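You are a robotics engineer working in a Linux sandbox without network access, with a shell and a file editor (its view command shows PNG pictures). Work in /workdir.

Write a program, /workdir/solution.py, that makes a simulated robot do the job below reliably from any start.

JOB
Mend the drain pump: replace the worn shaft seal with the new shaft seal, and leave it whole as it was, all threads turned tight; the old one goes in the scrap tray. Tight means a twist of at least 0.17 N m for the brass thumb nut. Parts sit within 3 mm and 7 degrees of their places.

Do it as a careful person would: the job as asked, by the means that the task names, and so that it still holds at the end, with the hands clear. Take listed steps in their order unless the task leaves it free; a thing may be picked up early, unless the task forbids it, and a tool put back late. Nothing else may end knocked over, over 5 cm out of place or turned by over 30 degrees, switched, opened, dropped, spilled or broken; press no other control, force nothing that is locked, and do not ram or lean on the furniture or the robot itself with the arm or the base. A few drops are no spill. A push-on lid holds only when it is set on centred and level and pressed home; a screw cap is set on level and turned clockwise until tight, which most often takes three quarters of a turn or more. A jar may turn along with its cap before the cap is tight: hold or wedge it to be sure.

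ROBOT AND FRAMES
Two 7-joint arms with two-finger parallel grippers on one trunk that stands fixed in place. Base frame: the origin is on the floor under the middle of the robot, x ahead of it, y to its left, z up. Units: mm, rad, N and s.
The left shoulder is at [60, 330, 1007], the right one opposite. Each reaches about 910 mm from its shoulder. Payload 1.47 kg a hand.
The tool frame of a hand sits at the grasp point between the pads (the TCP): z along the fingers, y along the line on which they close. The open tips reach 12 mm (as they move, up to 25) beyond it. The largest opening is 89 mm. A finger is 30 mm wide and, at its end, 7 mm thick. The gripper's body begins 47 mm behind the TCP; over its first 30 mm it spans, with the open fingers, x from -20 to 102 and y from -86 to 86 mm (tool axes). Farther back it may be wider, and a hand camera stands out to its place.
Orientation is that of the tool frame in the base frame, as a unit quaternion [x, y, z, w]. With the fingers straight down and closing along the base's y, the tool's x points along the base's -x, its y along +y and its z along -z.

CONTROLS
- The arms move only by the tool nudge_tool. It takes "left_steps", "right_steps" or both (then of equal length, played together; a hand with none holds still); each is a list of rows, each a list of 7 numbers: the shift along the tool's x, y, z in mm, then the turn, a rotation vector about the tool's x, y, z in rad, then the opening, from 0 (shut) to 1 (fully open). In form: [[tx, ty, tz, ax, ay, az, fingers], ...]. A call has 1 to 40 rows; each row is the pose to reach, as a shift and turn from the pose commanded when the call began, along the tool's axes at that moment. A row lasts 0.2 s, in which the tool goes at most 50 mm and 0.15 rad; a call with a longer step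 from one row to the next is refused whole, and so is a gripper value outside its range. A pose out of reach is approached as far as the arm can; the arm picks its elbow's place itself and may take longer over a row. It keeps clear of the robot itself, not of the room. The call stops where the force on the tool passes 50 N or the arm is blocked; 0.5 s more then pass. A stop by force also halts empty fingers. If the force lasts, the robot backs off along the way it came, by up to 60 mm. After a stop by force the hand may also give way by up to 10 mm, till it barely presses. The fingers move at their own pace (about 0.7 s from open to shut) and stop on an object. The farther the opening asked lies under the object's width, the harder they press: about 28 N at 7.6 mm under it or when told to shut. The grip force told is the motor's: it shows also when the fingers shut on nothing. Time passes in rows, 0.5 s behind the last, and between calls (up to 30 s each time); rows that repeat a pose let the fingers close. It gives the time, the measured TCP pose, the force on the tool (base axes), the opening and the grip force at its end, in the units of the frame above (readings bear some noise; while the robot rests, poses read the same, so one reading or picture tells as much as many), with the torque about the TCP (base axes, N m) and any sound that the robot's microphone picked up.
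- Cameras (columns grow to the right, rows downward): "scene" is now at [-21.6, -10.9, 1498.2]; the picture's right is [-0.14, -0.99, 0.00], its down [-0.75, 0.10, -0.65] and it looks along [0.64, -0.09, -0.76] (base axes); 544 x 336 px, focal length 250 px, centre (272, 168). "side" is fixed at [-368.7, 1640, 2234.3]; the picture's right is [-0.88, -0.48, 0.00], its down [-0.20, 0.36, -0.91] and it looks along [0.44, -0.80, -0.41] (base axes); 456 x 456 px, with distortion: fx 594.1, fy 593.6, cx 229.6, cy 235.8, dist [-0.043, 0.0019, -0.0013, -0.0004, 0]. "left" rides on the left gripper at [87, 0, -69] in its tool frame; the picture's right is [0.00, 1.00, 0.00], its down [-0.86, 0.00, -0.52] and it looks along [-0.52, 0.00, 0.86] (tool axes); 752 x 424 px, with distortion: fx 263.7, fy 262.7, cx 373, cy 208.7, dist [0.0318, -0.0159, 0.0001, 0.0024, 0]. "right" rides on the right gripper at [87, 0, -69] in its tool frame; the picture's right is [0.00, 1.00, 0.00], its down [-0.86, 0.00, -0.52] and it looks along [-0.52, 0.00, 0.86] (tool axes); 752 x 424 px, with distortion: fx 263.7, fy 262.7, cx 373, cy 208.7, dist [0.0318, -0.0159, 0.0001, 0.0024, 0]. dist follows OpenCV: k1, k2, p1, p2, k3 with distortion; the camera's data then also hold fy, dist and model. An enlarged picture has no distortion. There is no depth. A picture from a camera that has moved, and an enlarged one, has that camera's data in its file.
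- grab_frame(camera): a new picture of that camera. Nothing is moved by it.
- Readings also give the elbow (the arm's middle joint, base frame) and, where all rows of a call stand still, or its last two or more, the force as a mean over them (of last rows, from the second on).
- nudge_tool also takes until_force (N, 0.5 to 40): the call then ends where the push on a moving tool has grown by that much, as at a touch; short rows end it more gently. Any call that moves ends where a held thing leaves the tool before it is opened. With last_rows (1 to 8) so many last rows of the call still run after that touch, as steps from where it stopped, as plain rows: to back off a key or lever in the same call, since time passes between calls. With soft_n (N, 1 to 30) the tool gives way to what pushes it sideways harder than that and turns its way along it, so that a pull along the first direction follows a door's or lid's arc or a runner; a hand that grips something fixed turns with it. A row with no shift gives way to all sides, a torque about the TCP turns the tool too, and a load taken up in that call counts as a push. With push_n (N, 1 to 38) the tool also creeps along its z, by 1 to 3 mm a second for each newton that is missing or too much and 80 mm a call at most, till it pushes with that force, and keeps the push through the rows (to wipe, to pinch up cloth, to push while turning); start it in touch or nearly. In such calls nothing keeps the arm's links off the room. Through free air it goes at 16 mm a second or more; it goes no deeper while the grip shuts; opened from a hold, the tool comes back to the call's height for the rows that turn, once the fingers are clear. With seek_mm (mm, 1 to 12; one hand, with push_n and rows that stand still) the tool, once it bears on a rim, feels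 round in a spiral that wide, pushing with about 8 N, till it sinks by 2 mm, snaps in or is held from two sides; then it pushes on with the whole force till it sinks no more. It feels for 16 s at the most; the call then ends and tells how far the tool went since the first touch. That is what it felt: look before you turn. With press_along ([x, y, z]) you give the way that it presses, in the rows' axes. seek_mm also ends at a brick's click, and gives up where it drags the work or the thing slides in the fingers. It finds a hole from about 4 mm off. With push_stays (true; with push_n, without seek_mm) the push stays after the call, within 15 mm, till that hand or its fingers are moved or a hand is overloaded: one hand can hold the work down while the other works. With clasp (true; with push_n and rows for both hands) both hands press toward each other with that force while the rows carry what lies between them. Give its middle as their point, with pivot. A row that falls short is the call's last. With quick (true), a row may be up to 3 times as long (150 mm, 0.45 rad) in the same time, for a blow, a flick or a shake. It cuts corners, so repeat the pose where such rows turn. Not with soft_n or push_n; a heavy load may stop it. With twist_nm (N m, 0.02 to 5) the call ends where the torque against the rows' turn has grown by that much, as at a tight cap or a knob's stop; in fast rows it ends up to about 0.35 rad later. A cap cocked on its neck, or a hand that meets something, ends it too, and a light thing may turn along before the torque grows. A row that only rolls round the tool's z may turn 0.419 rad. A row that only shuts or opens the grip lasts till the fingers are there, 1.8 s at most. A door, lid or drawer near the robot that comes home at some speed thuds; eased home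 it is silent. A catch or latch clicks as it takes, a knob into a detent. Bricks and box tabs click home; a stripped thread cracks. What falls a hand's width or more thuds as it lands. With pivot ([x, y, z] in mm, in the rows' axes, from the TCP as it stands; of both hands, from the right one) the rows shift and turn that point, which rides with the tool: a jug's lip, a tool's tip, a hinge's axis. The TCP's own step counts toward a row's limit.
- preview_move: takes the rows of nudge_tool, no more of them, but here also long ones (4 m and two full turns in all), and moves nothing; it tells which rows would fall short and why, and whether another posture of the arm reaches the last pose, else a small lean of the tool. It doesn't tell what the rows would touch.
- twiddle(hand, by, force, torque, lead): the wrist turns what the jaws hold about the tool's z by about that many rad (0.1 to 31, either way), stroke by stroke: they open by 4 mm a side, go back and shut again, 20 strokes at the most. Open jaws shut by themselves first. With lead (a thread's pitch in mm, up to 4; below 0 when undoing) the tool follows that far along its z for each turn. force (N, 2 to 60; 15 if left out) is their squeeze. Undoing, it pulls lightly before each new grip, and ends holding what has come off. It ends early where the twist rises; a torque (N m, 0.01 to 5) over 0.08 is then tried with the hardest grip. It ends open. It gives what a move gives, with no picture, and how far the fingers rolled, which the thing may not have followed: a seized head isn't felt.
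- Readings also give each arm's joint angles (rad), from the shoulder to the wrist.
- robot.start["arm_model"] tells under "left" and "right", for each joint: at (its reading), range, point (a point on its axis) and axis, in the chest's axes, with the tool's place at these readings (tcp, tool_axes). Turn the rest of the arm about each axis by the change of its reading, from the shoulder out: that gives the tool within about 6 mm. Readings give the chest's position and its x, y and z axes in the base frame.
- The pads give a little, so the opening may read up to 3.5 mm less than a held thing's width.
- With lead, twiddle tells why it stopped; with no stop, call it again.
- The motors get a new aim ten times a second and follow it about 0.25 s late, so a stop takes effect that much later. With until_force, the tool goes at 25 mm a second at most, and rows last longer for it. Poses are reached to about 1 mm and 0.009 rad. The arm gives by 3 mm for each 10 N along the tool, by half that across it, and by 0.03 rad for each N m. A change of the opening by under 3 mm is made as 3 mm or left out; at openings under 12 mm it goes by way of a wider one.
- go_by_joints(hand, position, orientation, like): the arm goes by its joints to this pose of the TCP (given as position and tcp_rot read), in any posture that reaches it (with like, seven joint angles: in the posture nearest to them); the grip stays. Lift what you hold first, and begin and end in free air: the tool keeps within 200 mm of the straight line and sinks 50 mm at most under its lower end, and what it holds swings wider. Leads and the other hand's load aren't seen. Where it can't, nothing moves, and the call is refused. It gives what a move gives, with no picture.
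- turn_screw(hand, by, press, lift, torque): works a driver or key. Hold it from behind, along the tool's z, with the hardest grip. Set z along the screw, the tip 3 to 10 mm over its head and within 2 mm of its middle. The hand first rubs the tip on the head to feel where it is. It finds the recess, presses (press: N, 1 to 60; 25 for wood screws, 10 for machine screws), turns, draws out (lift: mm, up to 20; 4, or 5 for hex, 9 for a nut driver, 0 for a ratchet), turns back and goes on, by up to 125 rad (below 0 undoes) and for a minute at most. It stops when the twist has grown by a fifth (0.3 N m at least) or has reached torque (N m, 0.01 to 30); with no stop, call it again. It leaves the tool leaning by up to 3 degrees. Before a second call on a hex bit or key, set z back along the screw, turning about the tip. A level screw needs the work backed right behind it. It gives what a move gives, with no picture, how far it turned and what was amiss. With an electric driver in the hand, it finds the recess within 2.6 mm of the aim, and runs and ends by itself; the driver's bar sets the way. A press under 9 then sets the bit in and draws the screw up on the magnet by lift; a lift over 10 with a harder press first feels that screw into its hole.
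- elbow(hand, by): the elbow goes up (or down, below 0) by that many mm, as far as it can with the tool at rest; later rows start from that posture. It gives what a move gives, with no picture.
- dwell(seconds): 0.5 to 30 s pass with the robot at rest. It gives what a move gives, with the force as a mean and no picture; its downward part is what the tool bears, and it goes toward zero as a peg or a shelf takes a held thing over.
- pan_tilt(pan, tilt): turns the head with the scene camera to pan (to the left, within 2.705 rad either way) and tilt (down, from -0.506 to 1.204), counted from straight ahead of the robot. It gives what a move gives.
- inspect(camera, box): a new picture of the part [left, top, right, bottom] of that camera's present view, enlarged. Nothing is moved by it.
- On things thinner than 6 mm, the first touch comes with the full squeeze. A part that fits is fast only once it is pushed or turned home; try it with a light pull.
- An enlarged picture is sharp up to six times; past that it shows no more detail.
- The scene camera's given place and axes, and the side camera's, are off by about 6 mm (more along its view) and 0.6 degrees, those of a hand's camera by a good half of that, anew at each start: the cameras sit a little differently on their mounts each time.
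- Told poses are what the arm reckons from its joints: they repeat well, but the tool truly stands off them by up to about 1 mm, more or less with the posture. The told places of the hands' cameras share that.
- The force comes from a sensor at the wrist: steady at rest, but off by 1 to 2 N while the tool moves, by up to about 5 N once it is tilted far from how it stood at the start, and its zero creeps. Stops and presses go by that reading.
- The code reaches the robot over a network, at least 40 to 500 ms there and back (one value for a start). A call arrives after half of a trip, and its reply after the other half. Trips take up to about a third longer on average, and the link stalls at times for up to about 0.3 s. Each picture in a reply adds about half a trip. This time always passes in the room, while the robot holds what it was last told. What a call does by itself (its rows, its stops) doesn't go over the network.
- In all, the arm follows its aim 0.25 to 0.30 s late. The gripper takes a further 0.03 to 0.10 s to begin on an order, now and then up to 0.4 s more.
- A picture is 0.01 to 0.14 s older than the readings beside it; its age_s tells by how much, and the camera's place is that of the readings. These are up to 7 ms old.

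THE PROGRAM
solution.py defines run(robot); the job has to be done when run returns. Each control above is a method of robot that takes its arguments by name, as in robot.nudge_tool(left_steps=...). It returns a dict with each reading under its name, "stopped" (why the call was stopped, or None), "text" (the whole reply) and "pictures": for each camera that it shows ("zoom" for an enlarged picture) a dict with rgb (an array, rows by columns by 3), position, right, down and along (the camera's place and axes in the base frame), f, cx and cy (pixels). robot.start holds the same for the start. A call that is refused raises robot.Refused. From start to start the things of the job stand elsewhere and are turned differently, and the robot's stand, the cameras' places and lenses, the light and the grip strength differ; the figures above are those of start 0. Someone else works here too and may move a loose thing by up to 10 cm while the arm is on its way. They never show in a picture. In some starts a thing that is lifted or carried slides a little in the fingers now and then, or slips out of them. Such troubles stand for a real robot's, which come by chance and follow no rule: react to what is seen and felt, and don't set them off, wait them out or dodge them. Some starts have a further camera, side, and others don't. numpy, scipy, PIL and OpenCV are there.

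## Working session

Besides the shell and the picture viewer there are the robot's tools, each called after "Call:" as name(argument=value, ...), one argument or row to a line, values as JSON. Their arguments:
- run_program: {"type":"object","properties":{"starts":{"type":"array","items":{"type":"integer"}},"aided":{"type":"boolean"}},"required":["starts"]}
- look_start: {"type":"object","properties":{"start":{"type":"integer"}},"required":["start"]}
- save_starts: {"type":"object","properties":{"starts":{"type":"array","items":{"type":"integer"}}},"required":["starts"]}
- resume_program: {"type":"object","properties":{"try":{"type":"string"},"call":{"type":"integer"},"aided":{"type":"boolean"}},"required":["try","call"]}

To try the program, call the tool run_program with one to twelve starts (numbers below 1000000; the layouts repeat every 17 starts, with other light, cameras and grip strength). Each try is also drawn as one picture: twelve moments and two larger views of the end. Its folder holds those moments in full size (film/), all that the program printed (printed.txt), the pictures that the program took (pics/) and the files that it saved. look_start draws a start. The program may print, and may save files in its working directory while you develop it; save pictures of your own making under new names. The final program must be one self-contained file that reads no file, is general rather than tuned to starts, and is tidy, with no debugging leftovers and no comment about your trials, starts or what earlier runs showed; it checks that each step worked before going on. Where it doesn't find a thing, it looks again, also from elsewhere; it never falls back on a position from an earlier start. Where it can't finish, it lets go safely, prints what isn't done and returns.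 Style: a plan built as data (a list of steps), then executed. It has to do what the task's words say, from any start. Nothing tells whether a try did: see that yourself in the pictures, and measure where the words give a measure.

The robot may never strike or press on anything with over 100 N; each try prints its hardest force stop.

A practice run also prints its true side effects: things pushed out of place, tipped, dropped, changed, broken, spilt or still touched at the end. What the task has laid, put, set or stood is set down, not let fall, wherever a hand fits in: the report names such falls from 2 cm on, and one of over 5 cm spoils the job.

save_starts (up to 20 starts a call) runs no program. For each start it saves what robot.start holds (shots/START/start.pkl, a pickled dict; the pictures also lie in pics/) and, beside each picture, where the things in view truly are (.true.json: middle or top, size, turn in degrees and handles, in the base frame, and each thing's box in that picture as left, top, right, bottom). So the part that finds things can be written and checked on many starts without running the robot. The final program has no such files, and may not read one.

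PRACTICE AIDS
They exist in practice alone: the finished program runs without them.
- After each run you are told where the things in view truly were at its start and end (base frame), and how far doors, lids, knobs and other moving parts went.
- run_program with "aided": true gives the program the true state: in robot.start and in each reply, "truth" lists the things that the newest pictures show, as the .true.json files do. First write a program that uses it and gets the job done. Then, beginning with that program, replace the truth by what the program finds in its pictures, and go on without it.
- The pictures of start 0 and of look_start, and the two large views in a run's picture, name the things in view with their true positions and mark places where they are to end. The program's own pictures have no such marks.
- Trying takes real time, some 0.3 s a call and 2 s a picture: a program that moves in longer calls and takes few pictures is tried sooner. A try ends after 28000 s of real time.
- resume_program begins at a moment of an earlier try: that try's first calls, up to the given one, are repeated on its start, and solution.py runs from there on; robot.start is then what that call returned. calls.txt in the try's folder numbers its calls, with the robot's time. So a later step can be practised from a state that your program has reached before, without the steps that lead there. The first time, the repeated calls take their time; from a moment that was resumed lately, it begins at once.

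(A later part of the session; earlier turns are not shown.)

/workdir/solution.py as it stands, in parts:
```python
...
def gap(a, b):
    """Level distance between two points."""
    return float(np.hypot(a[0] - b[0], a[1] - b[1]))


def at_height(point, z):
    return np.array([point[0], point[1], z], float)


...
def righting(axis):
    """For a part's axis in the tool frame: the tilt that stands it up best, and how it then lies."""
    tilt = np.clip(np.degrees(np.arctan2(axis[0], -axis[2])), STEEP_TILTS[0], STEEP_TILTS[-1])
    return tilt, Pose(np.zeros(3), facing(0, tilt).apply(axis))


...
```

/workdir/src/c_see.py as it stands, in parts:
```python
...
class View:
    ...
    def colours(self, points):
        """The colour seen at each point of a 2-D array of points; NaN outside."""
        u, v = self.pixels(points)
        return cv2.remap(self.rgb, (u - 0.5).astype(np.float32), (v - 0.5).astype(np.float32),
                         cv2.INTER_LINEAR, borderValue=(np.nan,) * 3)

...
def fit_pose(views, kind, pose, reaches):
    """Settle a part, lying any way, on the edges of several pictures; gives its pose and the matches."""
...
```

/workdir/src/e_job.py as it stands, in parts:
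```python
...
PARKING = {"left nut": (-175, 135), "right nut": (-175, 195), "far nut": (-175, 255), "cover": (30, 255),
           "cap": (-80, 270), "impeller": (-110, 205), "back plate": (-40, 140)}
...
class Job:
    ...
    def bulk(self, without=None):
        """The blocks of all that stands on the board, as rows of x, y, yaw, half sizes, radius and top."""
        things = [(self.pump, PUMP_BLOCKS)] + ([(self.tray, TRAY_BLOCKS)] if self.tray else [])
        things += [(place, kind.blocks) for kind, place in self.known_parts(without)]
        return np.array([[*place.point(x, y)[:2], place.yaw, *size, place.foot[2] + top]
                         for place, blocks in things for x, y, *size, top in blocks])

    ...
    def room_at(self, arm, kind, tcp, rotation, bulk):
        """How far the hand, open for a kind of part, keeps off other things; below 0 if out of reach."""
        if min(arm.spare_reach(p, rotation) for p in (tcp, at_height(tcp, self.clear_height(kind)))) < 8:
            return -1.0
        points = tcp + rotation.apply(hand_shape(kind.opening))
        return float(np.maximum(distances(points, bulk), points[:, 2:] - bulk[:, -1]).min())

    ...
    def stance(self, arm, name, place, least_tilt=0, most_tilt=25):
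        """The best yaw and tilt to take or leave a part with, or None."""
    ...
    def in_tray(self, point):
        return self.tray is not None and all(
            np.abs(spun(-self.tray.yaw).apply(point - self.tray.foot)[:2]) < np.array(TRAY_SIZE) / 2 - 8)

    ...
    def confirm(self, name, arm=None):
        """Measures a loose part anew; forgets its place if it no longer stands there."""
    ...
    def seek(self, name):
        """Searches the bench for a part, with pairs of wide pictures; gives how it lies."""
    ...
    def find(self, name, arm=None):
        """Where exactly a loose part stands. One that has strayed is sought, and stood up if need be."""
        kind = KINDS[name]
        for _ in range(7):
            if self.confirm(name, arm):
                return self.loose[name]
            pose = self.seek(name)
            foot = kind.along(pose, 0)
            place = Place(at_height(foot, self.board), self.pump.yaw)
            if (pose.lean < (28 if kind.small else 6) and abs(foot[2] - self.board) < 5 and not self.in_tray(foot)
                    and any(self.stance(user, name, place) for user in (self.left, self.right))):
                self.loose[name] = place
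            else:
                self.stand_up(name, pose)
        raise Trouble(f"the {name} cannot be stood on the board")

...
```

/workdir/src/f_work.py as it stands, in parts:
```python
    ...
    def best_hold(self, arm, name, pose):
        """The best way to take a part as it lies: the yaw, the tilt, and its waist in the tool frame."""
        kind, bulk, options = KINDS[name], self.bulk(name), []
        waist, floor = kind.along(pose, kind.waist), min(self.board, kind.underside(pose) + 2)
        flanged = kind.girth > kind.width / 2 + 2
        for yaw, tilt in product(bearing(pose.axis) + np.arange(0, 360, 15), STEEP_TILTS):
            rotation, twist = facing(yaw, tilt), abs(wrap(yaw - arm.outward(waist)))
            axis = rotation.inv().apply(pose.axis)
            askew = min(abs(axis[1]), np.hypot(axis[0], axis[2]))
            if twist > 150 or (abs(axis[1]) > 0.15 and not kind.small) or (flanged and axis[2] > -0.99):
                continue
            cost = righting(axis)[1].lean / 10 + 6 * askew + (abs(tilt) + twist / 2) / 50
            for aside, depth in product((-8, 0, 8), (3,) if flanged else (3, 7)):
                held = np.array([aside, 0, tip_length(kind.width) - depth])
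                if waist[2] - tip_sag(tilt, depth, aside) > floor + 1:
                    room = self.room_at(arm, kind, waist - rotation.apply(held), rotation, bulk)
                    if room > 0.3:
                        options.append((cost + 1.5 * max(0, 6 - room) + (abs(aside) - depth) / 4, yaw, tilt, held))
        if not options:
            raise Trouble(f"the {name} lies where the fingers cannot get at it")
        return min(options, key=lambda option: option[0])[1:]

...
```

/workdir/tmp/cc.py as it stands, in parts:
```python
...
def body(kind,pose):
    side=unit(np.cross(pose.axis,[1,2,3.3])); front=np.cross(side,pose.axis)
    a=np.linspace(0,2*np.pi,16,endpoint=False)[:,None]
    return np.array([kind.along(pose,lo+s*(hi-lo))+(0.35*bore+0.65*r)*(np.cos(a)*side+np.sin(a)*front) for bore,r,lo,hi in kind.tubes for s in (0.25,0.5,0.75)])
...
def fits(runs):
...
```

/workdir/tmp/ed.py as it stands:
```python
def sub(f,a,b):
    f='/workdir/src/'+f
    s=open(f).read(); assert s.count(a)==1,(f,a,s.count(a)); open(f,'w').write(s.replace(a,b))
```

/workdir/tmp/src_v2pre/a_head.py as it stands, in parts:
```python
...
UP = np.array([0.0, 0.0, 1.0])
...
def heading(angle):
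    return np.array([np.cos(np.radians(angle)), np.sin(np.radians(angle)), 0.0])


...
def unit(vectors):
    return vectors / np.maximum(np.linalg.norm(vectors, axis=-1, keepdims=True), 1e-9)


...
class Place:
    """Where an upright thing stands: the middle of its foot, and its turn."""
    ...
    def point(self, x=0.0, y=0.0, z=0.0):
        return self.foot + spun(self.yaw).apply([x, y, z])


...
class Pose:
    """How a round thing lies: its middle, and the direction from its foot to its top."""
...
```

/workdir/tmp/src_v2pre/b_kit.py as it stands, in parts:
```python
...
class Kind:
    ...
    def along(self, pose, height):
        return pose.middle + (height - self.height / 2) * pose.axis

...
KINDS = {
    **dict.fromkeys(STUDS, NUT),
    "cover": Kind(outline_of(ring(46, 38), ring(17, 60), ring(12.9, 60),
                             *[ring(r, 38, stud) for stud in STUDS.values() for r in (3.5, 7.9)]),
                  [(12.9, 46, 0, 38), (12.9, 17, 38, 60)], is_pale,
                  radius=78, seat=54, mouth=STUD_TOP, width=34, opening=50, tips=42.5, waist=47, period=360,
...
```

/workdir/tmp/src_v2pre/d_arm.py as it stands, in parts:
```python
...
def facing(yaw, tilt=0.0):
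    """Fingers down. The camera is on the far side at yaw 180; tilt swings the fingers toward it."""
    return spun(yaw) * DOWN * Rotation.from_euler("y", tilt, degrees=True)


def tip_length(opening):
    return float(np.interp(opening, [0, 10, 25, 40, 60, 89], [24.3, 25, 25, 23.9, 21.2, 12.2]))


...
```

```bash
cd /workdir; for d in runs/032_start*; do echo "== $d"; grep "SOUGHT\|TROUBLE" $d/log.txt | sed 's/ at \[.*//' | cut -c1-150 | awk '{k=$2" "$3" "$4; print}' | sed 's/  */ /g' | grep -v "new seal" | head -44; done
```

```text
== runs/032_start10
 516.5 SOUGHT cover rel [-18.78 68.13 75.2 ] tilt 56 err [ 3.71 1.8 -1.44] lean 56 to 102
 600.4 SOUGHT cover rel [ 31.22 230.13 30.2 ] tilt 0 err [-0.2 4.41 0.29] lean 0 to 11
 687.1 SOUGHT cover rel [-17.78 202.13 30.2 ] tilt 0 err [-0.55 5.01 -0.84] lean 0 to -103
 949.2 SOUGHT impeller rel [-26.8 34.79 80.2 ] tilt 87 err [-0.27 0.09 -0.19] lean 87 to -78
 1015.7 SOUGHT impeller rel [-110.8 205.79 10.2 ] tilt 0 err [ 0.06 0.38 -0.34] lean 0 to -39
 1090.0 SOUGHT impeller rel [142.2 203.79 2.2 ] tilt 171 err [-0.78 0.53 0.26] lean 171 to 177
 1140.8 SOUGHT impeller rel [-181.8 48.79 10.2 ] tilt 180 err [0.22 0.7 0.96] lean 179 to -11
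 1190.2 SOUGHT impeller rel [-171.8 5.79 27.2 ] tilt 90 err [-0.08 0.24 0.21] lean 91 to -64
 1238.1 SOUGHT impeller rel [-108.8 204.79 10.2 ] tilt 0 err [-0.1 0.15 -0.18] lean 0 to -16
 1355.2 SOUGHT back plate rel [ 1.04 -0.06 58.2 ] tilt 0 err [-0.65 0.39 -0.7 ] lean 0 to -27
 1457.6 SOUGHT back plate rel [-48.96 139.94 10.2 ] tilt 0 err [-0.27 0.26 0. ] lean 0 to 132
 1500.3 SOUGHT back plate rel [ 71.04 101.94 15.2 ] tilt 7 err [-0.65 1.03 -0.02] lean 7 to 93
 1577.9 SOUGHT back plate rel [-48.96 138.94 10.2 ] tilt 0 err [-0.39 0.42 -0.18] lean 0 to -110
 1621.4 SOUGHT back plate rel [-32.96 57.94 89.2 ] tilt 71 err [-0.32 0.67 -0.27] lean 70 to 145
 1621.4 TROUBLE Trouble('the back plate lies where the fingers cannot get at it')
 1650.7 SOUGHT back plate rel [-32.96 57.94 89.2 ] tilt 71 err [-0.4 0.53 -0.14] lean 70 to 145
 1650.7 TROUBLE Trouble('the back plate lies where the fingers cannot get at it')
== runs/032_start14
 539.8 SOUGHT cover rel [-37.78 63.24 72.9 ] tilt 58 err [ 3.47 1.31 -1.67] lean 58 to 118
 631.0 SOUGHT cover rel [ 24.22 233.24 29.9 ] tilt 0 err [0.34 3.96 0.15] lean 0 to -25
 906.9 SOUGHT impeller rel [-56.66 93.7 10.9 ] tilt 175 err [ 1.26 -1.21 1. ] lean 175 to -88
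 957.7 SOUGHT impeller rel [-171.66 13.7 25.9 ] tilt 100 err [-0.91 -2.05 1.8 ] lean 100 to 118
 1031.4 SOUGHT impeller rel [-107.66 188.7 9.9 ] tilt 0 err [ 0.5 -1.32 0.23] lean 0 to 162
 1104.5 SOUGHT impeller rel [-66.66 106.7 10.9 ] tilt 177 err [ 1.22 -0.69 0.63] lean 177 to -89
 1168.7 SOUGHT impeller rel [-189.66 49.7 9.9 ] tilt 180 err [ 0.6 -0.76 0.41] lean 180 to 136
 1220.1 SOUGHT impeller rel [-155.66 -33.3 12.9 ] tilt 160 err [ 0.74 -1.45 -0.47] lean 161 to 32
 1268.2 SOUGHT impeller rel [-161.66 -18.3 9.9 ] tilt 180 err [ 0.38 -0.87 0.37] lean 179 to 154
 1320.8 SOUGHT impeller rel [-154.66 -34.3 12.9 ] tilt 162 err [ 0.18 -1.09 0.63] lean 162 to 27
 1370.0 SOUGHT impeller rel [-155.66 -9.3 12.9 ] tilt 161 err [ 0.35 -0.99 -0.21] lean 163 to -34
 1417.8 SOUGHT impeller rel [-164.66 1.7 27.9 ] tilt 92 err [9.01 3.8 2.18] lean 93 to -66
 1435.8 TROUBLE Trouble('the impeller cannot be stood on the board')
 1458.3 SOUGHT impeller rel [-151.66 2.7 25.9 ] tilt 100 err [ 0.58 -0.8 0.56] lean 100 to -68
 1523.5 SOUGHT impeller rel [-109.66 207.7 9.9 ] tilt 0 err [ 1.05 -1.33 0.21] lean 0 to -95
 1574.5 TROUBLE Trouble('the back plate slipped out of the fingers')
 1657.9 SOUGHT back plate rel [-32.46 58.75 88.9 ] tilt 69 err [ 0.26 -0.59 -0.33] lean 69 to 145
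 1657.9 TROUBLE Trouble('the back plate lies where the fingers cannot get at it')
 1688.4 SOUGHT back plate rel [-32.46 58.75 88.9 ] tilt 69 err [ 0.55 -0.39 0.32] lean 69 to 145
 1688.4 TROUBLE Trouble('the back plate lies where the fingers cannot get at it')
== runs/032_start16
 459.5 SOUGHT cover rel [-37.3 61.54 72.9 ] tilt 58 err [ 2.9 2.25 -1.39] lean 58 to 118
 502.4 TROUBLE Trouble('the cover slipped out of the fingers')
 521.2 SOUGHT cover rel [-32.3 63.54 72.9 ] tilt 59 err [ 3.89 2.64 -0.81] lean 59 to 114
 567.7 TROUBLE Trouble('the cover slipped out of the fingers')
== runs/032_start4
 489.9 SOUGHT cover rel [-30.22 64.01 73.3 ] tilt 59 err [ 3.86 3.62 -1.68] lean 59 to 111
 564.2 SOUGHT cover rel [ 30.78 229.01 30.3 ] tilt 0 err [-0.67 5.95 -0.92] lean 0 to -22
 813.3 SOUGHT impeller rel [-108.08 179.2 10.3 ] tilt 0 err [-0.56 1.28 -1.38] lean 0 to -7
 877.8 SOUGHT impeller rel [-79.08 114.2 10.3 ] tilt 0 err [-0.55 0.41 -1.58] lean 0 to -42
 983.4 SOUGHT back plate rel [66.1 99.61 15.3 ] tilt 7 err [-0.31 1.56 -0.81] lean 6 to 90
 1035.0 SOUGHT back plate rel [-48.9 138.61 10.3 ] tilt 0 err [-0.24 1.69 -0.94] lean 0 to 147
 1083.5 SOUGHT back plate rel [-38.9 146.61 10.3 ] tilt 180 err [-0.36 0.89 -0.29] lean 176 to 154
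 1083.5 TROUBLE Trouble('the back plate lies where the fingers cannot get at it')
 1117.6 SOUGHT back plate rel [-38.9 146.61 10.3 ] tilt 180 err [-0.91 0.78 -1.6 ] lean 177 to -168
 1117.6 TROUBLE Trouble('the back plate lies where the fingers cannot get at it')
 1276.3 SOUGHT worn seal rel [-35.48 -15.93 56.3 ] tilt 0 err [ 0.12 0.59 -0.67] lean 179 to -164
 1347.4 SOUGHT worn seal rel [-177.48 -139.93 13.3 ] tilt 90 err [ 0.68 1.11 -0.78] lean 90 to 110
 1508.3 SOUGHT worn seal rel [-166.48 -138.93 8.3 ] tilt 0 err [ 0.67 1.41 -0.31] lean 179 to 130
 1558.4 SOUGHT worn seal rel [-163.48 -133.93 13.3 ] tilt 90 err [-0.17 0.73 -0.54] lean 89 to 106
 1705.9 SOUGHT worn seal rel [-139.48 -128.93 8.3 ] tilt 0 err [ 0.25 1.76 -1.05] lean 179 to 134
 1755.6 SOUGHT worn seal rel [-178.48 -137.93 13.3 ] tilt 90 err [ 0.64 1.6 -1.18] lean 89 to 106
 1883.2 SOUGHT worn seal rel [-134.48 -128.93 8.3 ] tilt 0 err [-0.26 1.21 -1.04] lean 0 to -5
 1883.2 TROUBLE Trouble('the worn seal cannot be stood on the board')
== runs/032_start6
 220.4 TROUBLE Trouble('the left nut slipped out of the fingers')
 246.0 SOUGHT left nut no truth err lean 15 to 34
 495.6 TROUBLE Trouble('the cover slipped out of the fingers')
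 576.6 SOUGHT cover rel [-27.09 66.98 71.8 ] tilt 58 err [3.94 1.98 0.15] lean 58 to 109
 654.2 SOUGHT cover rel [ 26.91 230.98 29.8 ] tilt 0 err [1.91 4.86 0.11] lean 0 to -61
 697.6 SOUGHT cover rel [-21.09 188.98 29.8 ] tilt 0 err [2.53 4.69 0.29] lean 1 to -28
 905.3 TROUBLE Trouble('the impeller slipped out of the fingers')
 921.4 SOUGHT impeller rel [-45.48 92.38 14.8 ] tilt 11 err [-0.33 0.9 -0.2 ] lean 11 to 88
 969.0 SOUGHT impeller rel [-121.48 223.38 9.8 ] tilt 0 err [0.33 0.38 0.31] lean 0 to -95
 1022.6 SOUGHT impeller rel [ 0.52 0.38 99.8 ] tilt 5 err [-0.11 -0.05 0.82] lean 5 to 180
 1093.0 SOUGHT impeller rel [-118.48 225.38 9.8 ] tilt 0 err [ 0.05 -0.07 -1.11] lean 0 to 97
 1149.7 SOUGHT impeller rel [-62.48 100.38 10.8 ] tilt 177 err [0.02 0.26 0.27] lean 177 to -92
 1230.6 SOUGHT impeller rel [-162.48 150.38 9.8 ] tilt 180 err [0.59 0.6 0.83] lean 180 to 9
 1303.8 SOUGHT impeller rel [-162.48 149.38 9.8 ] tilt 180 err [ 0.42 -0.26 1.04] lean 180 to -39
 1354.6 SOUGHT impeller rel [-150.48 55.38 9.8 ] tilt 180 err [ 0.2 -0.09 0.25] lean 179 to 132
 1405.1 SOUGHT impeller rel [-159.48 53.38 9.8 ] tilt 180 err [0.45 0.77 0.39] lean 180 to 122
 1469.5 SOUGHT impeller rel [-159.48 59.38 9.8 ] tilt 180 err [0.42 0.32 1.28] lean 179 to -42
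 1518.3 SOUGHT impeller rel [-160.48 55.38 9.8 ] tilt 180 err [-0.25 0.04 0.24] lean 180 to 159
 1553.5 TROUBLE Trouble('the impeller cannot be stood on the board')
 1577.6 SOUGHT impeller rel [-155.48 92.38 25.8 ] tilt 100 err [-0.43 0.27 0.55] lean 100 to -85
 1628.4 SOUGHT impeller rel [-121.48 225.38 9.8 ] tilt 0 err [ 0.35 -0.23 0.39] lean 0 to -79
 1758.8 SOUGHT back plate rel [-32.88 124.31 13.8 ] tilt 5 err [0. 0.47 0.18] lean 5 to 91
 1799.6 SOUGHT back plate rel [-32.88 124.31 13.8 ] tilt 5 err [0.06 0.16 0.09] lean 5 to 87
 1848.8 SOUGHT back plate rel [-45.88 152.31 9.8 ] tilt 180 err [ 1.1 -0.09 -0.45] lean 175 to 173
 1848.8 TROUBLE Trouble('the back plate lies where the fingers cannot get at it')
 1887.6 SOUGHT back plate rel [-45.88 152.31 9.8 ] tilt 180 err [ 0.75 -0.74 -0.75] lean 175 to 166
 1887.6 TROUBLE Trouble('the back plate lies where the fingers cannot get at it')
 2024.9 SOUGHT worn seal rel [-52.68 -25.25 55.8 ] tilt 0 err [ 0.33 -0.13 -0.18] lean 1 to -44
 2118.7 SOUGHT worn seal rel [-134.68 18.75 7.8 ] tilt 0 err [-0.07 0.11 -0.84] lean 179 to 65
 2161.7 SOUGHT worn seal rel [-130.68 47.75 12.8 ] tilt 90 err [-0.02 0.98 -1.52] lean 90 to 98
 2255.6 SOUGHT worn seal rel [-138.68 25.75 7.8 ] tilt 0 err [-0.33 0.7 0.69] lean 1 to -30
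== runs/032_start8
 440.4 SOUGHT cover rel [-37.78 61.72 72.9 ] tilt 58 err [ 3.52 2.38 -1.33] lean 59 to 118
 506.7 SOUGHT cover rel [ 30.22 231.72 29.9 ] tilt 0 err [-0.59 4. 0.22] lean 0 to 16
 726.4 SOUGHT impeller rel [-98.82 28.77 14.9 ] tilt 10 err [ 0.34 -0.45 0.07] lean 10 to 180
 769.1 SOUGHT impeller rel [-108.82 205.77 9.9 ] tilt 0 err [-0.42 0.1 0.24] lean 0 to 155
 817.3 SOUGHT impeller rel [-8.82 22.77 76.9 ] tilt 150 err [ 0.29 -0.39 -0.75] lean 154 to -69
 872.6 SOUGHT impeller rel [-182.82 33.77 9.9 ] tilt 0 err [0.18 0.07 0.11] lean 0 to 86
 919.9 TROUBLE Trouble('the back plate slipped out of the fingers')
 982.9 SOUGHT back plate rel [-33.83 121.61 13.9 ] tilt 5 err [-0.49 0.18 -0.2 ] lean 5 to 92
 1006.8 SOUGHT back plate rel [-33.83 121.61 13.9 ] tilt 5 err [-0.28 -0.01 0.13] lean 5 to 95
 1029.4 SOUGHT back plate rel [-33.83 121.61 13.9 ] tilt 5 err [-0.68 0.12 -0.49] lean 5 to 94
 1053.0 SOUGHT back plate rel [-33.83 121.61 13.9 ] tilt 5 err [-0.66 0.18 -0.39] lean 5 to 93
 1085.6 SOUGHT back plate rel [-33.83 121.61 13.9 ] tilt 5 err [-0.59 -0.14 -0.55] lean 5 to 94
 1110.4 SOUGHT back plate rel [-33.83 121.61 13.9 ] tilt 5 err [-0.63 -0.02 0.06] lean 5 to 94
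 1142.3 SOUGHT back plate rel [-33.83 121.61 13.9 ] tilt 5 err [-0.49 -0.35 0.35] lean 6 to 98
 1142.3 TROUBLE Trouble('the back plate cannot be stood on the board')
 1166.8 SOUGHT back plate rel [-33.83 121.61 13.9 ] tilt 5 err [-0.44 -0.04 0.23] lean 6 to 96
 1201.7 SOUGHT back plate rel [-33.83 121.61 13.9 ] tilt 5 err [-0.55 -0.27 0.28] lean 6 to 96
 1226.8 SOUGHT back plate rel [-33.83 121.61 13.9 ] tilt 5 err [-0.83 -0.25 0.79] lean 6 to 100
 1261.9 SOUGHT back plate rel [-33.83 121.61 13.9 ] tilt 5 err [-0.4 -0.31 0.04] lean 5 to 97
 1287.4 SOUGHT back plate rel [-33.83 121.61 13.9 ] tilt 5 err [-0.48 -0.28 0.21] lean 5 to 95
 1321.0 SOUGHT back plate rel [-33.83 121.61 13.9 ] tilt 5 err [-0.48 -0.29 0.49] lean 5 to 99
 1345.5 SOUGHT back plate rel [-33.83 121.61 13.9 ] tilt 5 err [-0.6 -0.03 0.25] lean 6 to 96
 1345.5 TROUBLE Trouble('the back plate cannot be stood on the board')
```

```bash
cd /workdir && grep -v "TRUTH\|unpin\|grab_frame\|inspect" runs/032_start16/log.txt | sed -n '/ 459.5 SOUGHT/,$p' | sed 's/ RF.*q \[[^]]*\]//' | cut -c1-175 | head -64; grep "SOUGHT back plate" runs/030*/log.txt | grep "tilt [3-9][0-9] " | cut -c1-150
```

```text
  459.5 SOUGHT cover rel [-37.3   61.54  72.9 ] tilt 58 err [ 2.9   2.25 -1.39] lean 58 to 118
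  459.5 > stand_up cover Pose([629.9  144.25 810.61],lean 58 to 118)
  459.5 < best_hold left cover Pose([629.9  144.25 810.61],lean 58 to 118) = (117.98,60,[ 0.    0.   21.34])
  459.5 < free_spot left cover (((152.02,1.72)),((197.02,1.72)),((107.02,1.72))) = ([694.32 315.46 739.1 ],152.02)
  469.5   #258 l 16 [ 30.28 -47.89  12.91  -0.8    0.83   1.38   0.56]  p [615.  174.4 890.6] F [-0.01 -0.56  0.48] Tz 0.02 w 49.9 ff 0.0 
  470.6   #259 l 2 [-21.15   0.33  12.46   0.     0.     0.     0.56]  p [614.  173.4 866.1] F [-0.01 -0.26  0.48] Tz 0.01 w 49.9 ff 0.1 
  471.9   #260 l 3 [0.   0.   0.   0.   0.   0.   0.56]  p [614.  173.6 866.2] F [ 0.06 -0.32  0.5 ] Tz 0.01 w 49.9 ff 0.1 
  474.3   #261 l 9 [-30.81  -0.11  17.85   0.     0.     0.     0.56] {'until_force': '6'} p [614.6 173.3 829.9] F [ 0.03 -0.04 -0.12] Tz 0.01 w 49.9 ff 0.0 
  475.8   #262 l 3 [0. 0. 0. 0. 0. 0. 0.]  p [614.5 173.4 830.1] F [-0.08 -0.08 -0.04] Tz 0.08 w 33.6 ff 27.4 
  477.1   #263 l 3 [ 3.9   0.04 -2.24  0.    0.    0.    0.  ]  p [614.4 173.7 834.5] F [-0.15 -0.06 -1.29] Tz 0.02 w 33.6 ff 28.2 
  478.3   #264 l 3 [ 3.9   0.06 -2.25  0.    0.    0.    0.  ]  p [614.7 173.4 838.7] F [-0.01 -0.53 -1.23] Tz 0.02 w 33.6 ff 28.0 
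  479.6   #265 l 3 [ 3.98  0.09 -2.11  0.    0.    0.    0.  ]  p [614.6 173.5 843.3] F [-0.02 -0.21 -1.21] Tz 0.0 w 33.6 ff 27.9 
  480.9   #266 l 3 [ 3.93  0.04 -2.19  0.    0.    0.    0.  ]  p [614.8 173.3 847.9] F [ 0.01 -0.48 -0.92] Tz 0.02 w 33.6 ff 27.7 
  482.1   #267 l 3 [ 3.97  0.08 -2.12  0.    0.    0.    0.  ]  p [614.8 173.4 852.6] F [ 0.34 -0.49 -1.35] Tz 0.0 w 33.6 ff 28.0 
  483.4   #268 l 3 [ 4.   -0.02 -2.07  0.    0.    0.    0.  ]  p [615.  173.  856.9] F [-0.08 -0.25 -1.15] Tz 0.0 w 33.6 ff 28.0 
  484.7   #269 l 3 [ 3.93  0.07 -2.19  0.    0.    0.    0.  ]  p [614.7 172.7 861.7] F [-0.07 -0.3  -1.36] Tz 0.03 w 33.6 ff 27.7 
  485.9   #270 l 3 [ 3.94  0.07 -2.18  0.    0.    0.    0.  ]  p [614.8 172.6 866.5] F [ 0.13 -0.11 -1.27] Tz -0.01 w 33.6 ff 27.5 
  487.2   #271 l 3 [ 3.93 -0.02 -2.2   0.    0.    0.    0.  ]  p [614.8 172.5 870.4] F [ 0.15 -0.23 -1.42] Tz -0.04 w 33.6 ff 27.7 
  488.5   #272 l 3 [ 3.95 -0.01 -2.17  0.    0.    0.    0.  ]  p [614.7 172.1 875. ] F [ 0.11 -0.12 -1.41] Tz -0.03 w 33.6 ff 27.6 
  489.8   #273 l 3 [ 3.93 -0.01 -2.2   0.    0.    0.    0.  ]  p [614.7 172.2 879.5] F [-0.11 -0.15 -1.63] Tz 0.02 w 33.6 ff 28.2 
  491.0   #274 l 3 [ 3.91  0.06 -2.22  0.    0.    0.    0.  ]  p [615.  172.2 883.8] F [ 0.16 -0.33 -1.22] Tz 0.0 w 33.6 ff 28.4 
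  492.3   #275 l 3 [ 3.96  0.01 -2.14  0.    0.    0.    0.  ]  p [614.9 172.  888.9] F [ 0.1  -0.22 -1.78] Tz 0.0 w 33.6 ff 27.7 
  493.6   #276 l 3 [ 3.94  0.01 -2.17  0.    0.    0.    0.  ]  p [615.  171.9 892.6] F [ 0.19 -0.22 -1.29] Tz -0.01 w 33.6 ff 28.2 
  494.8   #277 l 3 [ 3.95 -0.02 -2.16  0.    0.    0.    0.  ]  p [614.7 171.7 897. ] F [-0.27 -0.14 -1.5 ] Tz 0.04 w 33.6 ff 27.2 
  496.1   #278 l 3 [ 3.9   0.11 -2.25  0.    0.    0.    0.  ]  p [615.2 171.9 901.8] F [-0.02 -0.17 -1.38] Tz 0.02 w 33.6 ff 27.8 
  497.4   #279 l 3 [ 3.92  0.04 -2.21  0.    0.    0.    0.  ]  p [614.9 171.8 906.6] F [ 0.04 -0.09 -1.31] Tz 0.0 w 33.6 ff 28.1 
  498.6   #280 l 3 [ 3.92  0.   -2.22  0.    0.    0.    0.  ]  p [615.1 171.6 910.8] F [-0.14 -0.24 -1.12] Tz 0.02 w 33.6 ff 27.7 
  499.9   #281 l 3 [ 3.92  0.08 -2.2   0.    0.    0.    0.  ]  p [614.7 171.5 915.7] F [ 0.   -0.23 -1.3 ] Tz -0.01 w 33.6 ff 28.1 
  501.1   #282 l 3 [ 3.93  0.04 -2.19  0.    0.    0.    0.  ]  p [614.7 171.4 920.1] F [ 0.24  0.18 -1.43] Tz -0.03 w 33.6 ff 27.5 
  502.4   #283 l 3 [ 3.89 -0.1  -2.26  0.    0.    0.    0.  ]  p [614.9 171.1 924.7] F [-0.05 -0.05 -0.3 ] Tz 0.01 w 0.0 ff 22.1 stopped in row 3 (left hand): the held thing 
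  502.4 TROUBLE Trouble('the cover slipped out of the fingers') at [('find', 1121), ('stand_up', 1268), ('draw_up', 1189), ('pull', 1176), ('bear', 769), ('shift', 685), ('_dr
  502.4 STEP make safe call 283
  502.4 STEP find cover call 283
  502.4 > find cover
  502.4 > seek cover
  504.8   #284 l 9 [ 19.57  32.8  -64.82   0.57  -0.57  -0.62   0.  ]  p [564.2 196.5 974.7] F [ 0.63  0.26 -0.42] Tz 0.01 w 0.0 ff 22.2 
  506.5   #286 l 4 [-7.62 91.81 -3.11 -0.07  0.    0.16  0.  ]  p [532.7 110.2 974.3] F [ 0.23  0.26 -0.42] Tz 0.01 w 0.0 ff 21.5 
  509.1   #287 l 9 [-164.59 -210.57 -146.08   -0.      0.     -0.      0.  ]  p [ 430.2  390.8 1035.8] F [ 0.13  0.06 -0.32] Tz 0.01 w 0.0 ff 21.9 
  511.4   #288 l 1 [0 0 0 0 0 0 0] go_by_joints p [ 430.1  389.4 1037.2] F [ 0.43  0.16 -0.52] Tz 0.0 w 0.0 ff 22.0 
  512.4   #289 l 2 [-0.04 -0.41  0.3   0.01  0.   -0.    0.  ]  p [ 429.6  390.2 1036.1] F [ 0.13  0.76 -0.42] Tz 0.01 w 0.0 ff 21.7 
  514.9   #290 l 9 [ 57.04 293.22  61.38  -0.13   0.42   0.59   0.  ]  p [534.  110.  973.1] F [ 0.33  0.36 -0.22] Tz 0.0 w 0.0 ff 21.8 
  514.9 < sightings - [642.26 119.44 739.1 ] = ([634.72 131.1  820.95],[820.13 159.1  740.95],[429.03  55.55 670.23])
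  514.9 > examine cover [634.72 131.1  820.95]
  517.5   #292 l 8 [ 25.78 -80.45  86.21  -0.15  -0.41   0.67   1.  ]  p [622.7 159.2 906.2] F [ 0.53  0.36 -0.22] Tz 0.01 w 88.7 ff 0.1 
  521.2   #295 l 13 [30.28 30.85  0.2   0.   -0.   -1.57  1.  ]  p [608.3 118.  906.3] F [ 0.53  0.26 -0.72] Tz 0.01 w 88.7 ff 0.0 
  521.2 < sightings - [634.72 131.1  820.95] = ([639.2  132.82 780.8 ])
  521.2 < spot_pose - [634.72 131.1  820.95] = (Pose([635.89 146.64 811.19],lean 59 to 114),0.55)
  521.2 < spot_pose - [639.2  132.82 780.8 ] = (Pose([655.   137.63 805.72],lean 107 to -28),0.25)
  521.2 < colour_share - Pose([635.89 146.64 811.19],lean 59 to 114) = 0.95
  521.2 < examine cover [634.72 131.1  820.95] = Pose([635.89 146.64 811.19],lean 59 to 114)
  521.2 < seek cover = Pose([635.89 146.64 811.19],lean 59 to 114)
  521.2 SOUGHT cover rel [-32.3   63.54  72.9 ] tilt 59 err [ 3.89  2.64 -0.81] lean 59 to 114
  521.2 > stand_up cover Pose([635.89 146.64 811.19],lean 59 to 114)
  521.2 < best_hold left cover Pose([635.89 146.64 811.19],lean 59 to 114) = (113.54,60,[ 0.    0.   21.34])
  521.2 < free_spot left cover (((152.02,0.99)),((197.02,0.99)),((107.02,0.99))) = ([694.32 315.46 739.1 ],152.02)
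  528.5   #298 l 3 [0.   0.   0.   0.   0.   0.83 1.  ]  p [607.9 118.4 906.2] F [ 0.43 -0.04  0.18] Tz 0.02 w 88.7 ff 0.0 
  531.4   #299 l 11 [ -7.87 -60.25  16.01  -0.41   0.99   0.71   0.56]  p [622.3 177.1 890. ] F [ 0.43 -0.84 -0.12] Tz -0.01 w 49.9 ff 0.1 
  532.4   #300 l 2 [-20.7   -0.1   12.06  -0.     0.    -0.     0.56]  p [623.  177.3 866.4] F [-0.07 -0.44  0.08] Tz 0.03 w 49.9 ff 0.0 
  533.7   #301 l 3 [0.   0.   0.   0.   0.   0.   0.56]  p [622.9 177.3 866.5] F [-0.08 -0.33  0.09] Tz 0.03 w 49.9 ff 0.0 
  536.2   #302 l 9 [-30.8    0.14  17.82   0.     0.     0.     0.56] {'until_force': '6'} p [622.6 177.1 831.2] F [ 0.01  0.09 -0.21] Tz 0.01 w 49.9 ff 0.0 
  537.8   #303 l 3 [0. 0. 0. 0. 0. 0. 0.]  p [622.5 177.  830.7] F [ 0.25 -0.19 -0.33] Tz 0.02 w 33.6 ff 28.2 
  539.1   #304 l 3 [ 3.95 -0.06 -2.16  0.    0.    0.    0.  ]  p [622.5 176.8 834.8] F [ 0.18 -0.18 -1.36] Tz 0.01 w 33.6 ff 27.7 
  540.4   #305 l 3 [ 3.94 -0.03 -2.18  0.    0.    0.    0.  ]  p [622.7 176.9 839.6] F [-0.12  0.32 -1.3 ] Tz 0.0 w 33.6 ff 28.2 
  541.6   #306 l 3 [ 3.84 -0.01 -2.35  0.    0.    0.    0.  ]  p [622.9 176.8 844.1] F [ 0.07  0.44 -1.35] Tz -0.05 w 33.6 ff 27.4 
runs/030_start11/log.txt: 1268.5 SOUGHT back plate rel [-13.61  60.83  91.9 ] tilt 61 err [ 0.67  0.45 -0.32] lean 62 to 48
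runs/030_start11/log.txt: 1297.3 SOUGHT back plate rel [-13.61  60.83  91.9 ] tilt 61 err [ 0.72  0.48 -0.81] lean 61 to 48
runs/030_start14/log.txt: 1807.9 SOUGHT back plate rel [-32.94  58.75  88.7 ] tilt 69 err [ 0.54 -0.77  0.99] lean 70 to 145
runs/030_start14/log.txt: 1829.9 SOUGHT back plate rel [-32.94  58.75  88.7 ] tilt 69 err [ 0.37 -1.07  0.21] lean 69 to 146
```

```bash
cd /workdir && cat > tmp/bh.py <<'EOF'
import pickle,sys
for f in ('a_head','b_kit','c_see','d_arm'): exec(open(f'/workdir/src/{f}.py').read())
exec(open('/workdir/src/e_job.py').read()+open('/workdir/src/f_work.py').read())
np.set_printoptions(precision=1,suppress=True)
class R: start=pickle.load(open('/workdir/shots/0/start.pkl','rb'))
def job(x,y):
    j=Job(R); j.pump=Place(np.array([x,y,740.]),0.); j.fitted={'worn seal'}
    j.tray=Place(np.array([x-20,y-200,740.]),90.)
    j.loose={n:Place(j.pump.point(*p),0.) for n,p in PARKING.items() if n!='back plate'}
    j.loose['cover']=Place(j.pump.point(27,235),0.)
    return j
def pose(j,rel,lean,to): return Pose(j.pump.point(*rel),np.sin(np.radians(lean))*heading(to)+np.cos(np.radians(lean))*UP)
if __name__=='__main__':
  for x,y in ((665,130),(615,180),(715,80),(665,-20),(715,130),(665,180)):
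    j=job(x,y)
    for rel,lean,to in (((-33,58,89),70,145),((-32.5,58.7,89),69,145)):
        p=pose(j,rel,lean,to)
        try: print(x,y,j.best_hold(j.left,'back plate',p))
        except Trouble as e:
            k=KINDS['back plate']; w=k.along(p,k.waist); rot=facing(to,60); held=np.array([0,0,tip_length(42)-3])
            print(x,y,'none; room',j.room_at(j.left,k,w-rot.apply(held),rot,j.bulk('back plate')),rot.inv().apply(p.axis).round(3))
EOF
python3 tmp/bh.py
```

```text
665 130 none; room 22.61740895951063 [-0.2  0.  -1. ]
665 130 none; room 21.779286908837786 [-0.2  0.  -1. ]
615 180 none; room 22.61740895951063 [-0.2  0.  -1. ]
615 180 none; room 21.779286908837786 [-0.2  0.  -1. ]
715 80 none; room 22.61740895951063 [-0.2  0.  -1. ]
715 80 none; room 21.779286908837786 [-0.2  0.  -1. ]
665 -20 none; room 22.61740895951063 [-0.2  0.  -1. ]
665 -20 none; room 21.779286908837765 [-0.2  0.  -1. ]
715 130 none; room 22.61740895951063 [-0.2  0.  -1. ]
715 130 none; room 21.779286908837786 [-0.2  0.  -1. ]
665 180 none; room 22.61740895951063 [-0.2  0.  -1. ]
665 180 none; room 21.779286908837786 [-0.2  0.  -1. ]
```

```bash
cd /workdir && cat > tmp/fl.py <<'EOF'
exec(open('/workdir/tmp/cc.py').read().split("if __name__")[0])
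runs=[os.path.basename(r) for p in ('022','027','031','032') for r in sorted(glob.glob(f'/workdir/runs/{p}_*'))]
def face(views,k,pose):
    P=body(k,pose)
    out=[]
    for v in views:
        side=unit(np.cross(pose.axis,v.origin-pose.middle)); front=np.cross(side,pose.axis)
        up=pose.axis if pose.axis@(v.origin-pose.middle)>0 else -pose.axis
        a=np.linspace(0,2*np.pi,16,endpoint=False)[:,None]
        top=pose.middle+8*up+9.5*(np.cos(a)*side+np.sin(a)*front)
        out.append(np.nanmedian(v.colours(top[None])[0]/v.wood,axis=0))
    return np.round(np.mean(out,axis=0),2)
for e in fits(runs):
    if e['name']!='new seal' or e['err']>8 or abs(e['tilt']-90)<20: continue
    k=KINDS['new seal']; p=e['pose']; sc=[]
    for sgn in (1,-1):
        F=[fit_pose(e['views'],k,Pose(p.middle+s*UP,sgn*UP),(3,3,2,2,1.5,1.2)) for s in (-4,-2,0,2,4)]
        sc.append(max(np.sum(m-0.45) for _,m in F))
    print(e['run'],e['t'],'tilt',e['tilt'],'lean %.0f share %.2f'%(p.lean,e['share']),'up %.1f down %.1f'%tuple(sc),face(e['views'],k,p))
EOF
python3 tmp/fl.py
```

```text
022_start12 50.6 tilt 0.0 lean 10 share 0.79 up 92.8 down 75.1 [0.9  1.05 1.39]
022_start12 371.7 tilt 0.0 lean 8 share 0.76 up 94.3 down 75.9 [0.93 1.1  1.5 ]
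022_start12 404.8 tilt 0.0 lean 2 share 0.82 up 93.2 down 65.5 [0.92 1.1  1.5 ]
022_start3 50.0 tilt 0.0 lean 1 share 0.84 up 108.7 down 69.1 [0.91 1.07 1.42]
022_start3 100.6 tilt 0.0 lean 1 share 0.83 up 95.6 down 70.6 [0.87 1.04 1.41]
022_start3 143.0 tilt 0.0 lean 2 share 0.80 up 92.7 down 66.4 [0.93 1.1  1.5 ]
022_start3 200.2 tilt 180.0 lean 174 share 0.75 up 61.3 down 78.0 [0.31 0.47 1.01]
022_start3 298.7 tilt 0.0 lean 1 share 0.81 up 98.7 down 69.5 [0.79 0.92 1.24]
022_start5 96.3 tilt 0.0 lean 12 share 0.81 up 108.1 down 78.8 [0.92 1.08 1.45]
022_start5 160.6 tilt 0.0 lean 4 share 0.78 up 101.3 down 82.5 [1.02 1.2  1.63]
022_start5 203.1 tilt 0.0 lean 2 share 0.85 up 113.4 down 77.3 [0.93 1.1  1.47]
022_start5 241.5 tilt 0.0 lean 2 share 0.84 up 107.5 down 67.4 [0.94 1.12 1.5 ]
022_start5 277.9 tilt 0.0 lean 3 share 0.84 up 103.0 down 75.2 [1.01 1.19 1.61]
022_start7 83.7 tilt 0.0 lean 10 share 0.81 up 102.4 down 83.6 [0.86 1.02 1.36]
022_start7 135.5 tilt 0.0 lean 9 share 0.81 up 96.0 down 92.2 [0.91 1.08 1.45]
022_start7 188.9 tilt 0.0 lean 2 share 0.84 up 104.1 down 74.1 [0.88 1.04 1.38]
027_start12 52.9 tilt 0.0 lean 10 share 0.77 up 77.3 down 63.1 [0.92 1.07 1.44]
027_start13 48.5 tilt 0.0 lean 3 share 0.85 up 102.7 down 81.4 [0.99 1.17 1.59]
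027_start14 60.8 tilt 0.0 lean 2 share 0.84 up 106.7 down 76.8 [0.91 1.07 1.47]
027_start15 53.5 tilt 0.0 lean 164 share 0.61 up 37.1 down 27.6 [0.98 1.17 1.59]
027_start15 163.5 tilt 0.0 lean 4 share 0.82 up 111.7 down 80.6 [0.96 1.14 1.54]
027_start16 50.4 tilt 0.0 lean 11 share 0.84 up 105.2 down 80.7 [0.85 1.01 1.34]
027_start17 61.2 tilt 0.0 lean 11 share 0.81 up 86.3 down 72.1 [1.13 1.35 1.84]
027_start18 48.4 tilt 0.0 lean 4 share 0.86 up 112.8 down 85.6 [0.96 1.12 1.51]
027_start21 47.6 tilt 0.0 lean 8 share 0.83 up 101.0 down 82.4 [0.91 1.08 1.41]
027_start23 67.0 tilt 0.0 lean 10 share 0.77 up 82.6 down 61.7 [1.   1.2  1.61]
027_start24 55.3 tilt 0.0 lean 3 share 0.87 up 118.1 down 85.6 [0.89 1.06 1.4 ]
027_start25 59.5 tilt 0.0 lean 1 share 0.81 up 89.0 down 66.9 [0.89 1.05 1.41]
027_start27 59.9 tilt 0.0 lean 10 share 0.84 up 104.8 down 87.3 [0.91 1.08 1.49]
031_start0 58.1 tilt 0.0 lean 2 share 0.82 up 98.7 down 69.1 [1.1  1.33 1.81]
031_start12 62.6 tilt 0.0 lean 10 share 0.78 up 82.2 down 67.2 [0.89 1.04 1.39]
031_start13 60.4 tilt 0.0 lean 2 share 0.84 up 99.6 down 69.7 [1.06 1.25 1.7 ]
031_start15 64.8 tilt 0.0 lean 2 share 0.85 up 106.1 down 71.7 [0.97 1.15 1.57]
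031_start17 76.1 tilt 0.0 lean 13 share 0.88 up 109.6 down 93.0 [1.21 1.45 1.97]
031_start2 61.3 tilt 0.0 lean 13 share 0.80 up 105.8 down 66.3 [0.99 1.17 1.58]
031_start28 74.0 tilt 0.0 lean 2 share 0.76 up 82.1 down 52.3 [0.87 1.03 1.37]
031_start3 60.8 tilt 0.0 lean 14 share 0.76 up 107.3 down 75.4 [0.87 1.03 1.36]
031_start5 65.0 tilt 0.0 lean 4 share 0.85 up 107.3 down 75.7 [0.95 1.12 1.49]
031_start6 96.1 tilt 0.0 lean 9 share 0.85 up 103.6 down 83.6 [0.91 1.08 1.45]
031_start8 58.4 tilt 0.0 lean 2 share 0.84 up 94.9 down 55.1 [0.95 1.12 1.49]
031_start9 60.4 tilt 0.0 lean 10 share 0.85 up 108.7 down 87.1 [0.94 1.11 1.47]
032_start10 73.5 tilt 0.0 lean 2 share 0.86 up 112.2 down 64.3 [0.95 1.12 1.52]
032_start14 76.5 tilt 0.0 lean 13 share 0.83 up 106.3 down 73.7 [0.89 1.05 1.43]
032_start16 63.4 tilt 0.0 lean 12 share 0.81 up 93.9 down 72.6 [0.82 0.97 1.29]
032_start4 65.6 tilt 0.0 lean 11 share 0.83 up 110.2 down 80.2 [0.95 1.12 1.49]
032_start6 96.8 tilt 0.0 lean 8 share 0.84 up 95.8 down 75.4 [0.83 0.98 1.31]
032_start8 56.8 tilt 0.0 lean 2 share 0.82 up 98.8 down 51.2 [0.95 1.12 1.5 ]
```

```bash
cd /workdir/tmp && cat > p51.py <<'EOF'
from ed import sub
sub('e_job.py','''        kind = KINDS[name]
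        for _ in range(7):
            if self.confirm(name, arm):
                return self.loose[name]
            pose = self.seek(name)
            foot = kind.along(pose, 0)
            place = Place(at_height(foot, self.board), self.pump.yaw)
            if (pose.lean < (28 if kind.small else 6) and abs(foot[2] - self.board) < 5 and not self.in_tray(foot)
                    and any(self.stance(user, name, place) for user in (self.left, self.right))):
                self.loose[name] = place
            else:
''','''        kind, unconfirmed = KINDS[name], []
        for _ in range(9):
            if self.confirm(name, arm):
                return self.loose[name]
            pose = self.seek(name)
            if name == "worn seal" and pose.lean > 90:   # scrap may stand either way up
                pose = Pose(pose.middle, -pose.axis)
            foot = kind.along(pose, 0)
            place = Place(at_height(foot, self.board), self.pump.yaw)
            if (pose.lean < (28 if kind.small else 4) and abs(foot[2] - self.board) < 5 and not self.in_tray(foot)
                    and all(gap(foot, other) > 5 for other in unconfirmed)
                    and any(self.stance(user, name, place) for user in (self.left, self.right))):
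                self.loose[name] = place
                unconfirmed.append(foot)
            else:
''')
sub('f_work.py','''(flanged and axis[2] > -0.99):
                continue
            cost = righting(axis)[1].lean / 10 + 6 * askew + (abs(tilt) + twist / 2) / 50
''','''(flanged and axis[2] > -0.975):
                continue
            cost = righting(axis)[1].lean / 10 + 6 * askew + 100 * flanged * (1 + axis[2])
            cost += (abs(tilt) + twist / 2) / 50
''')
EOF
python3 p51.py && cd .. && python3 tmp/bh.py | head -4 && cat > tmp/xd4.py <<'EOF'

SPAN = {"back plate": (25, 75)}
COUNTS = (("cover", 0), ("cap", 0), ("impeller", 0), ("back plate", 5), ("worn seal", 2))
ATTEMPTS = 3
EOF
./build.sh dev && for s in 0 9; do python3 tmp/mock.py $s 2>&1 | tail -2; done; cat tmp/xdrop.py tmp/xd3.py tmp/xd4.py >> solution.py && python3 -m py_compile solution.py
```

```text
665 130 (np.float64(145.0), 60, array([ 0. ,  0. , 20.6]))
665 130 (np.float64(145.0), 60, array([ 0. ,  0. , 20.6]))
615 180 (np.float64(145.0), 60, array([ 0. ,  0. , 20.6]))
615 180 (np.float64(145.0), 60, array([ 0. ,  0. , 20.6]))
1735 solution.py
The pump is mended.
0 sim 1458 s nudges 781 calls 893 cpu 2 off: {} worn-tray [-0. -0.  4.]
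The pump is mended.
9 sim 1486 s nudges 811 calls 921 cpu 2 off: {} worn-tray [-0. -0.  4.]
```

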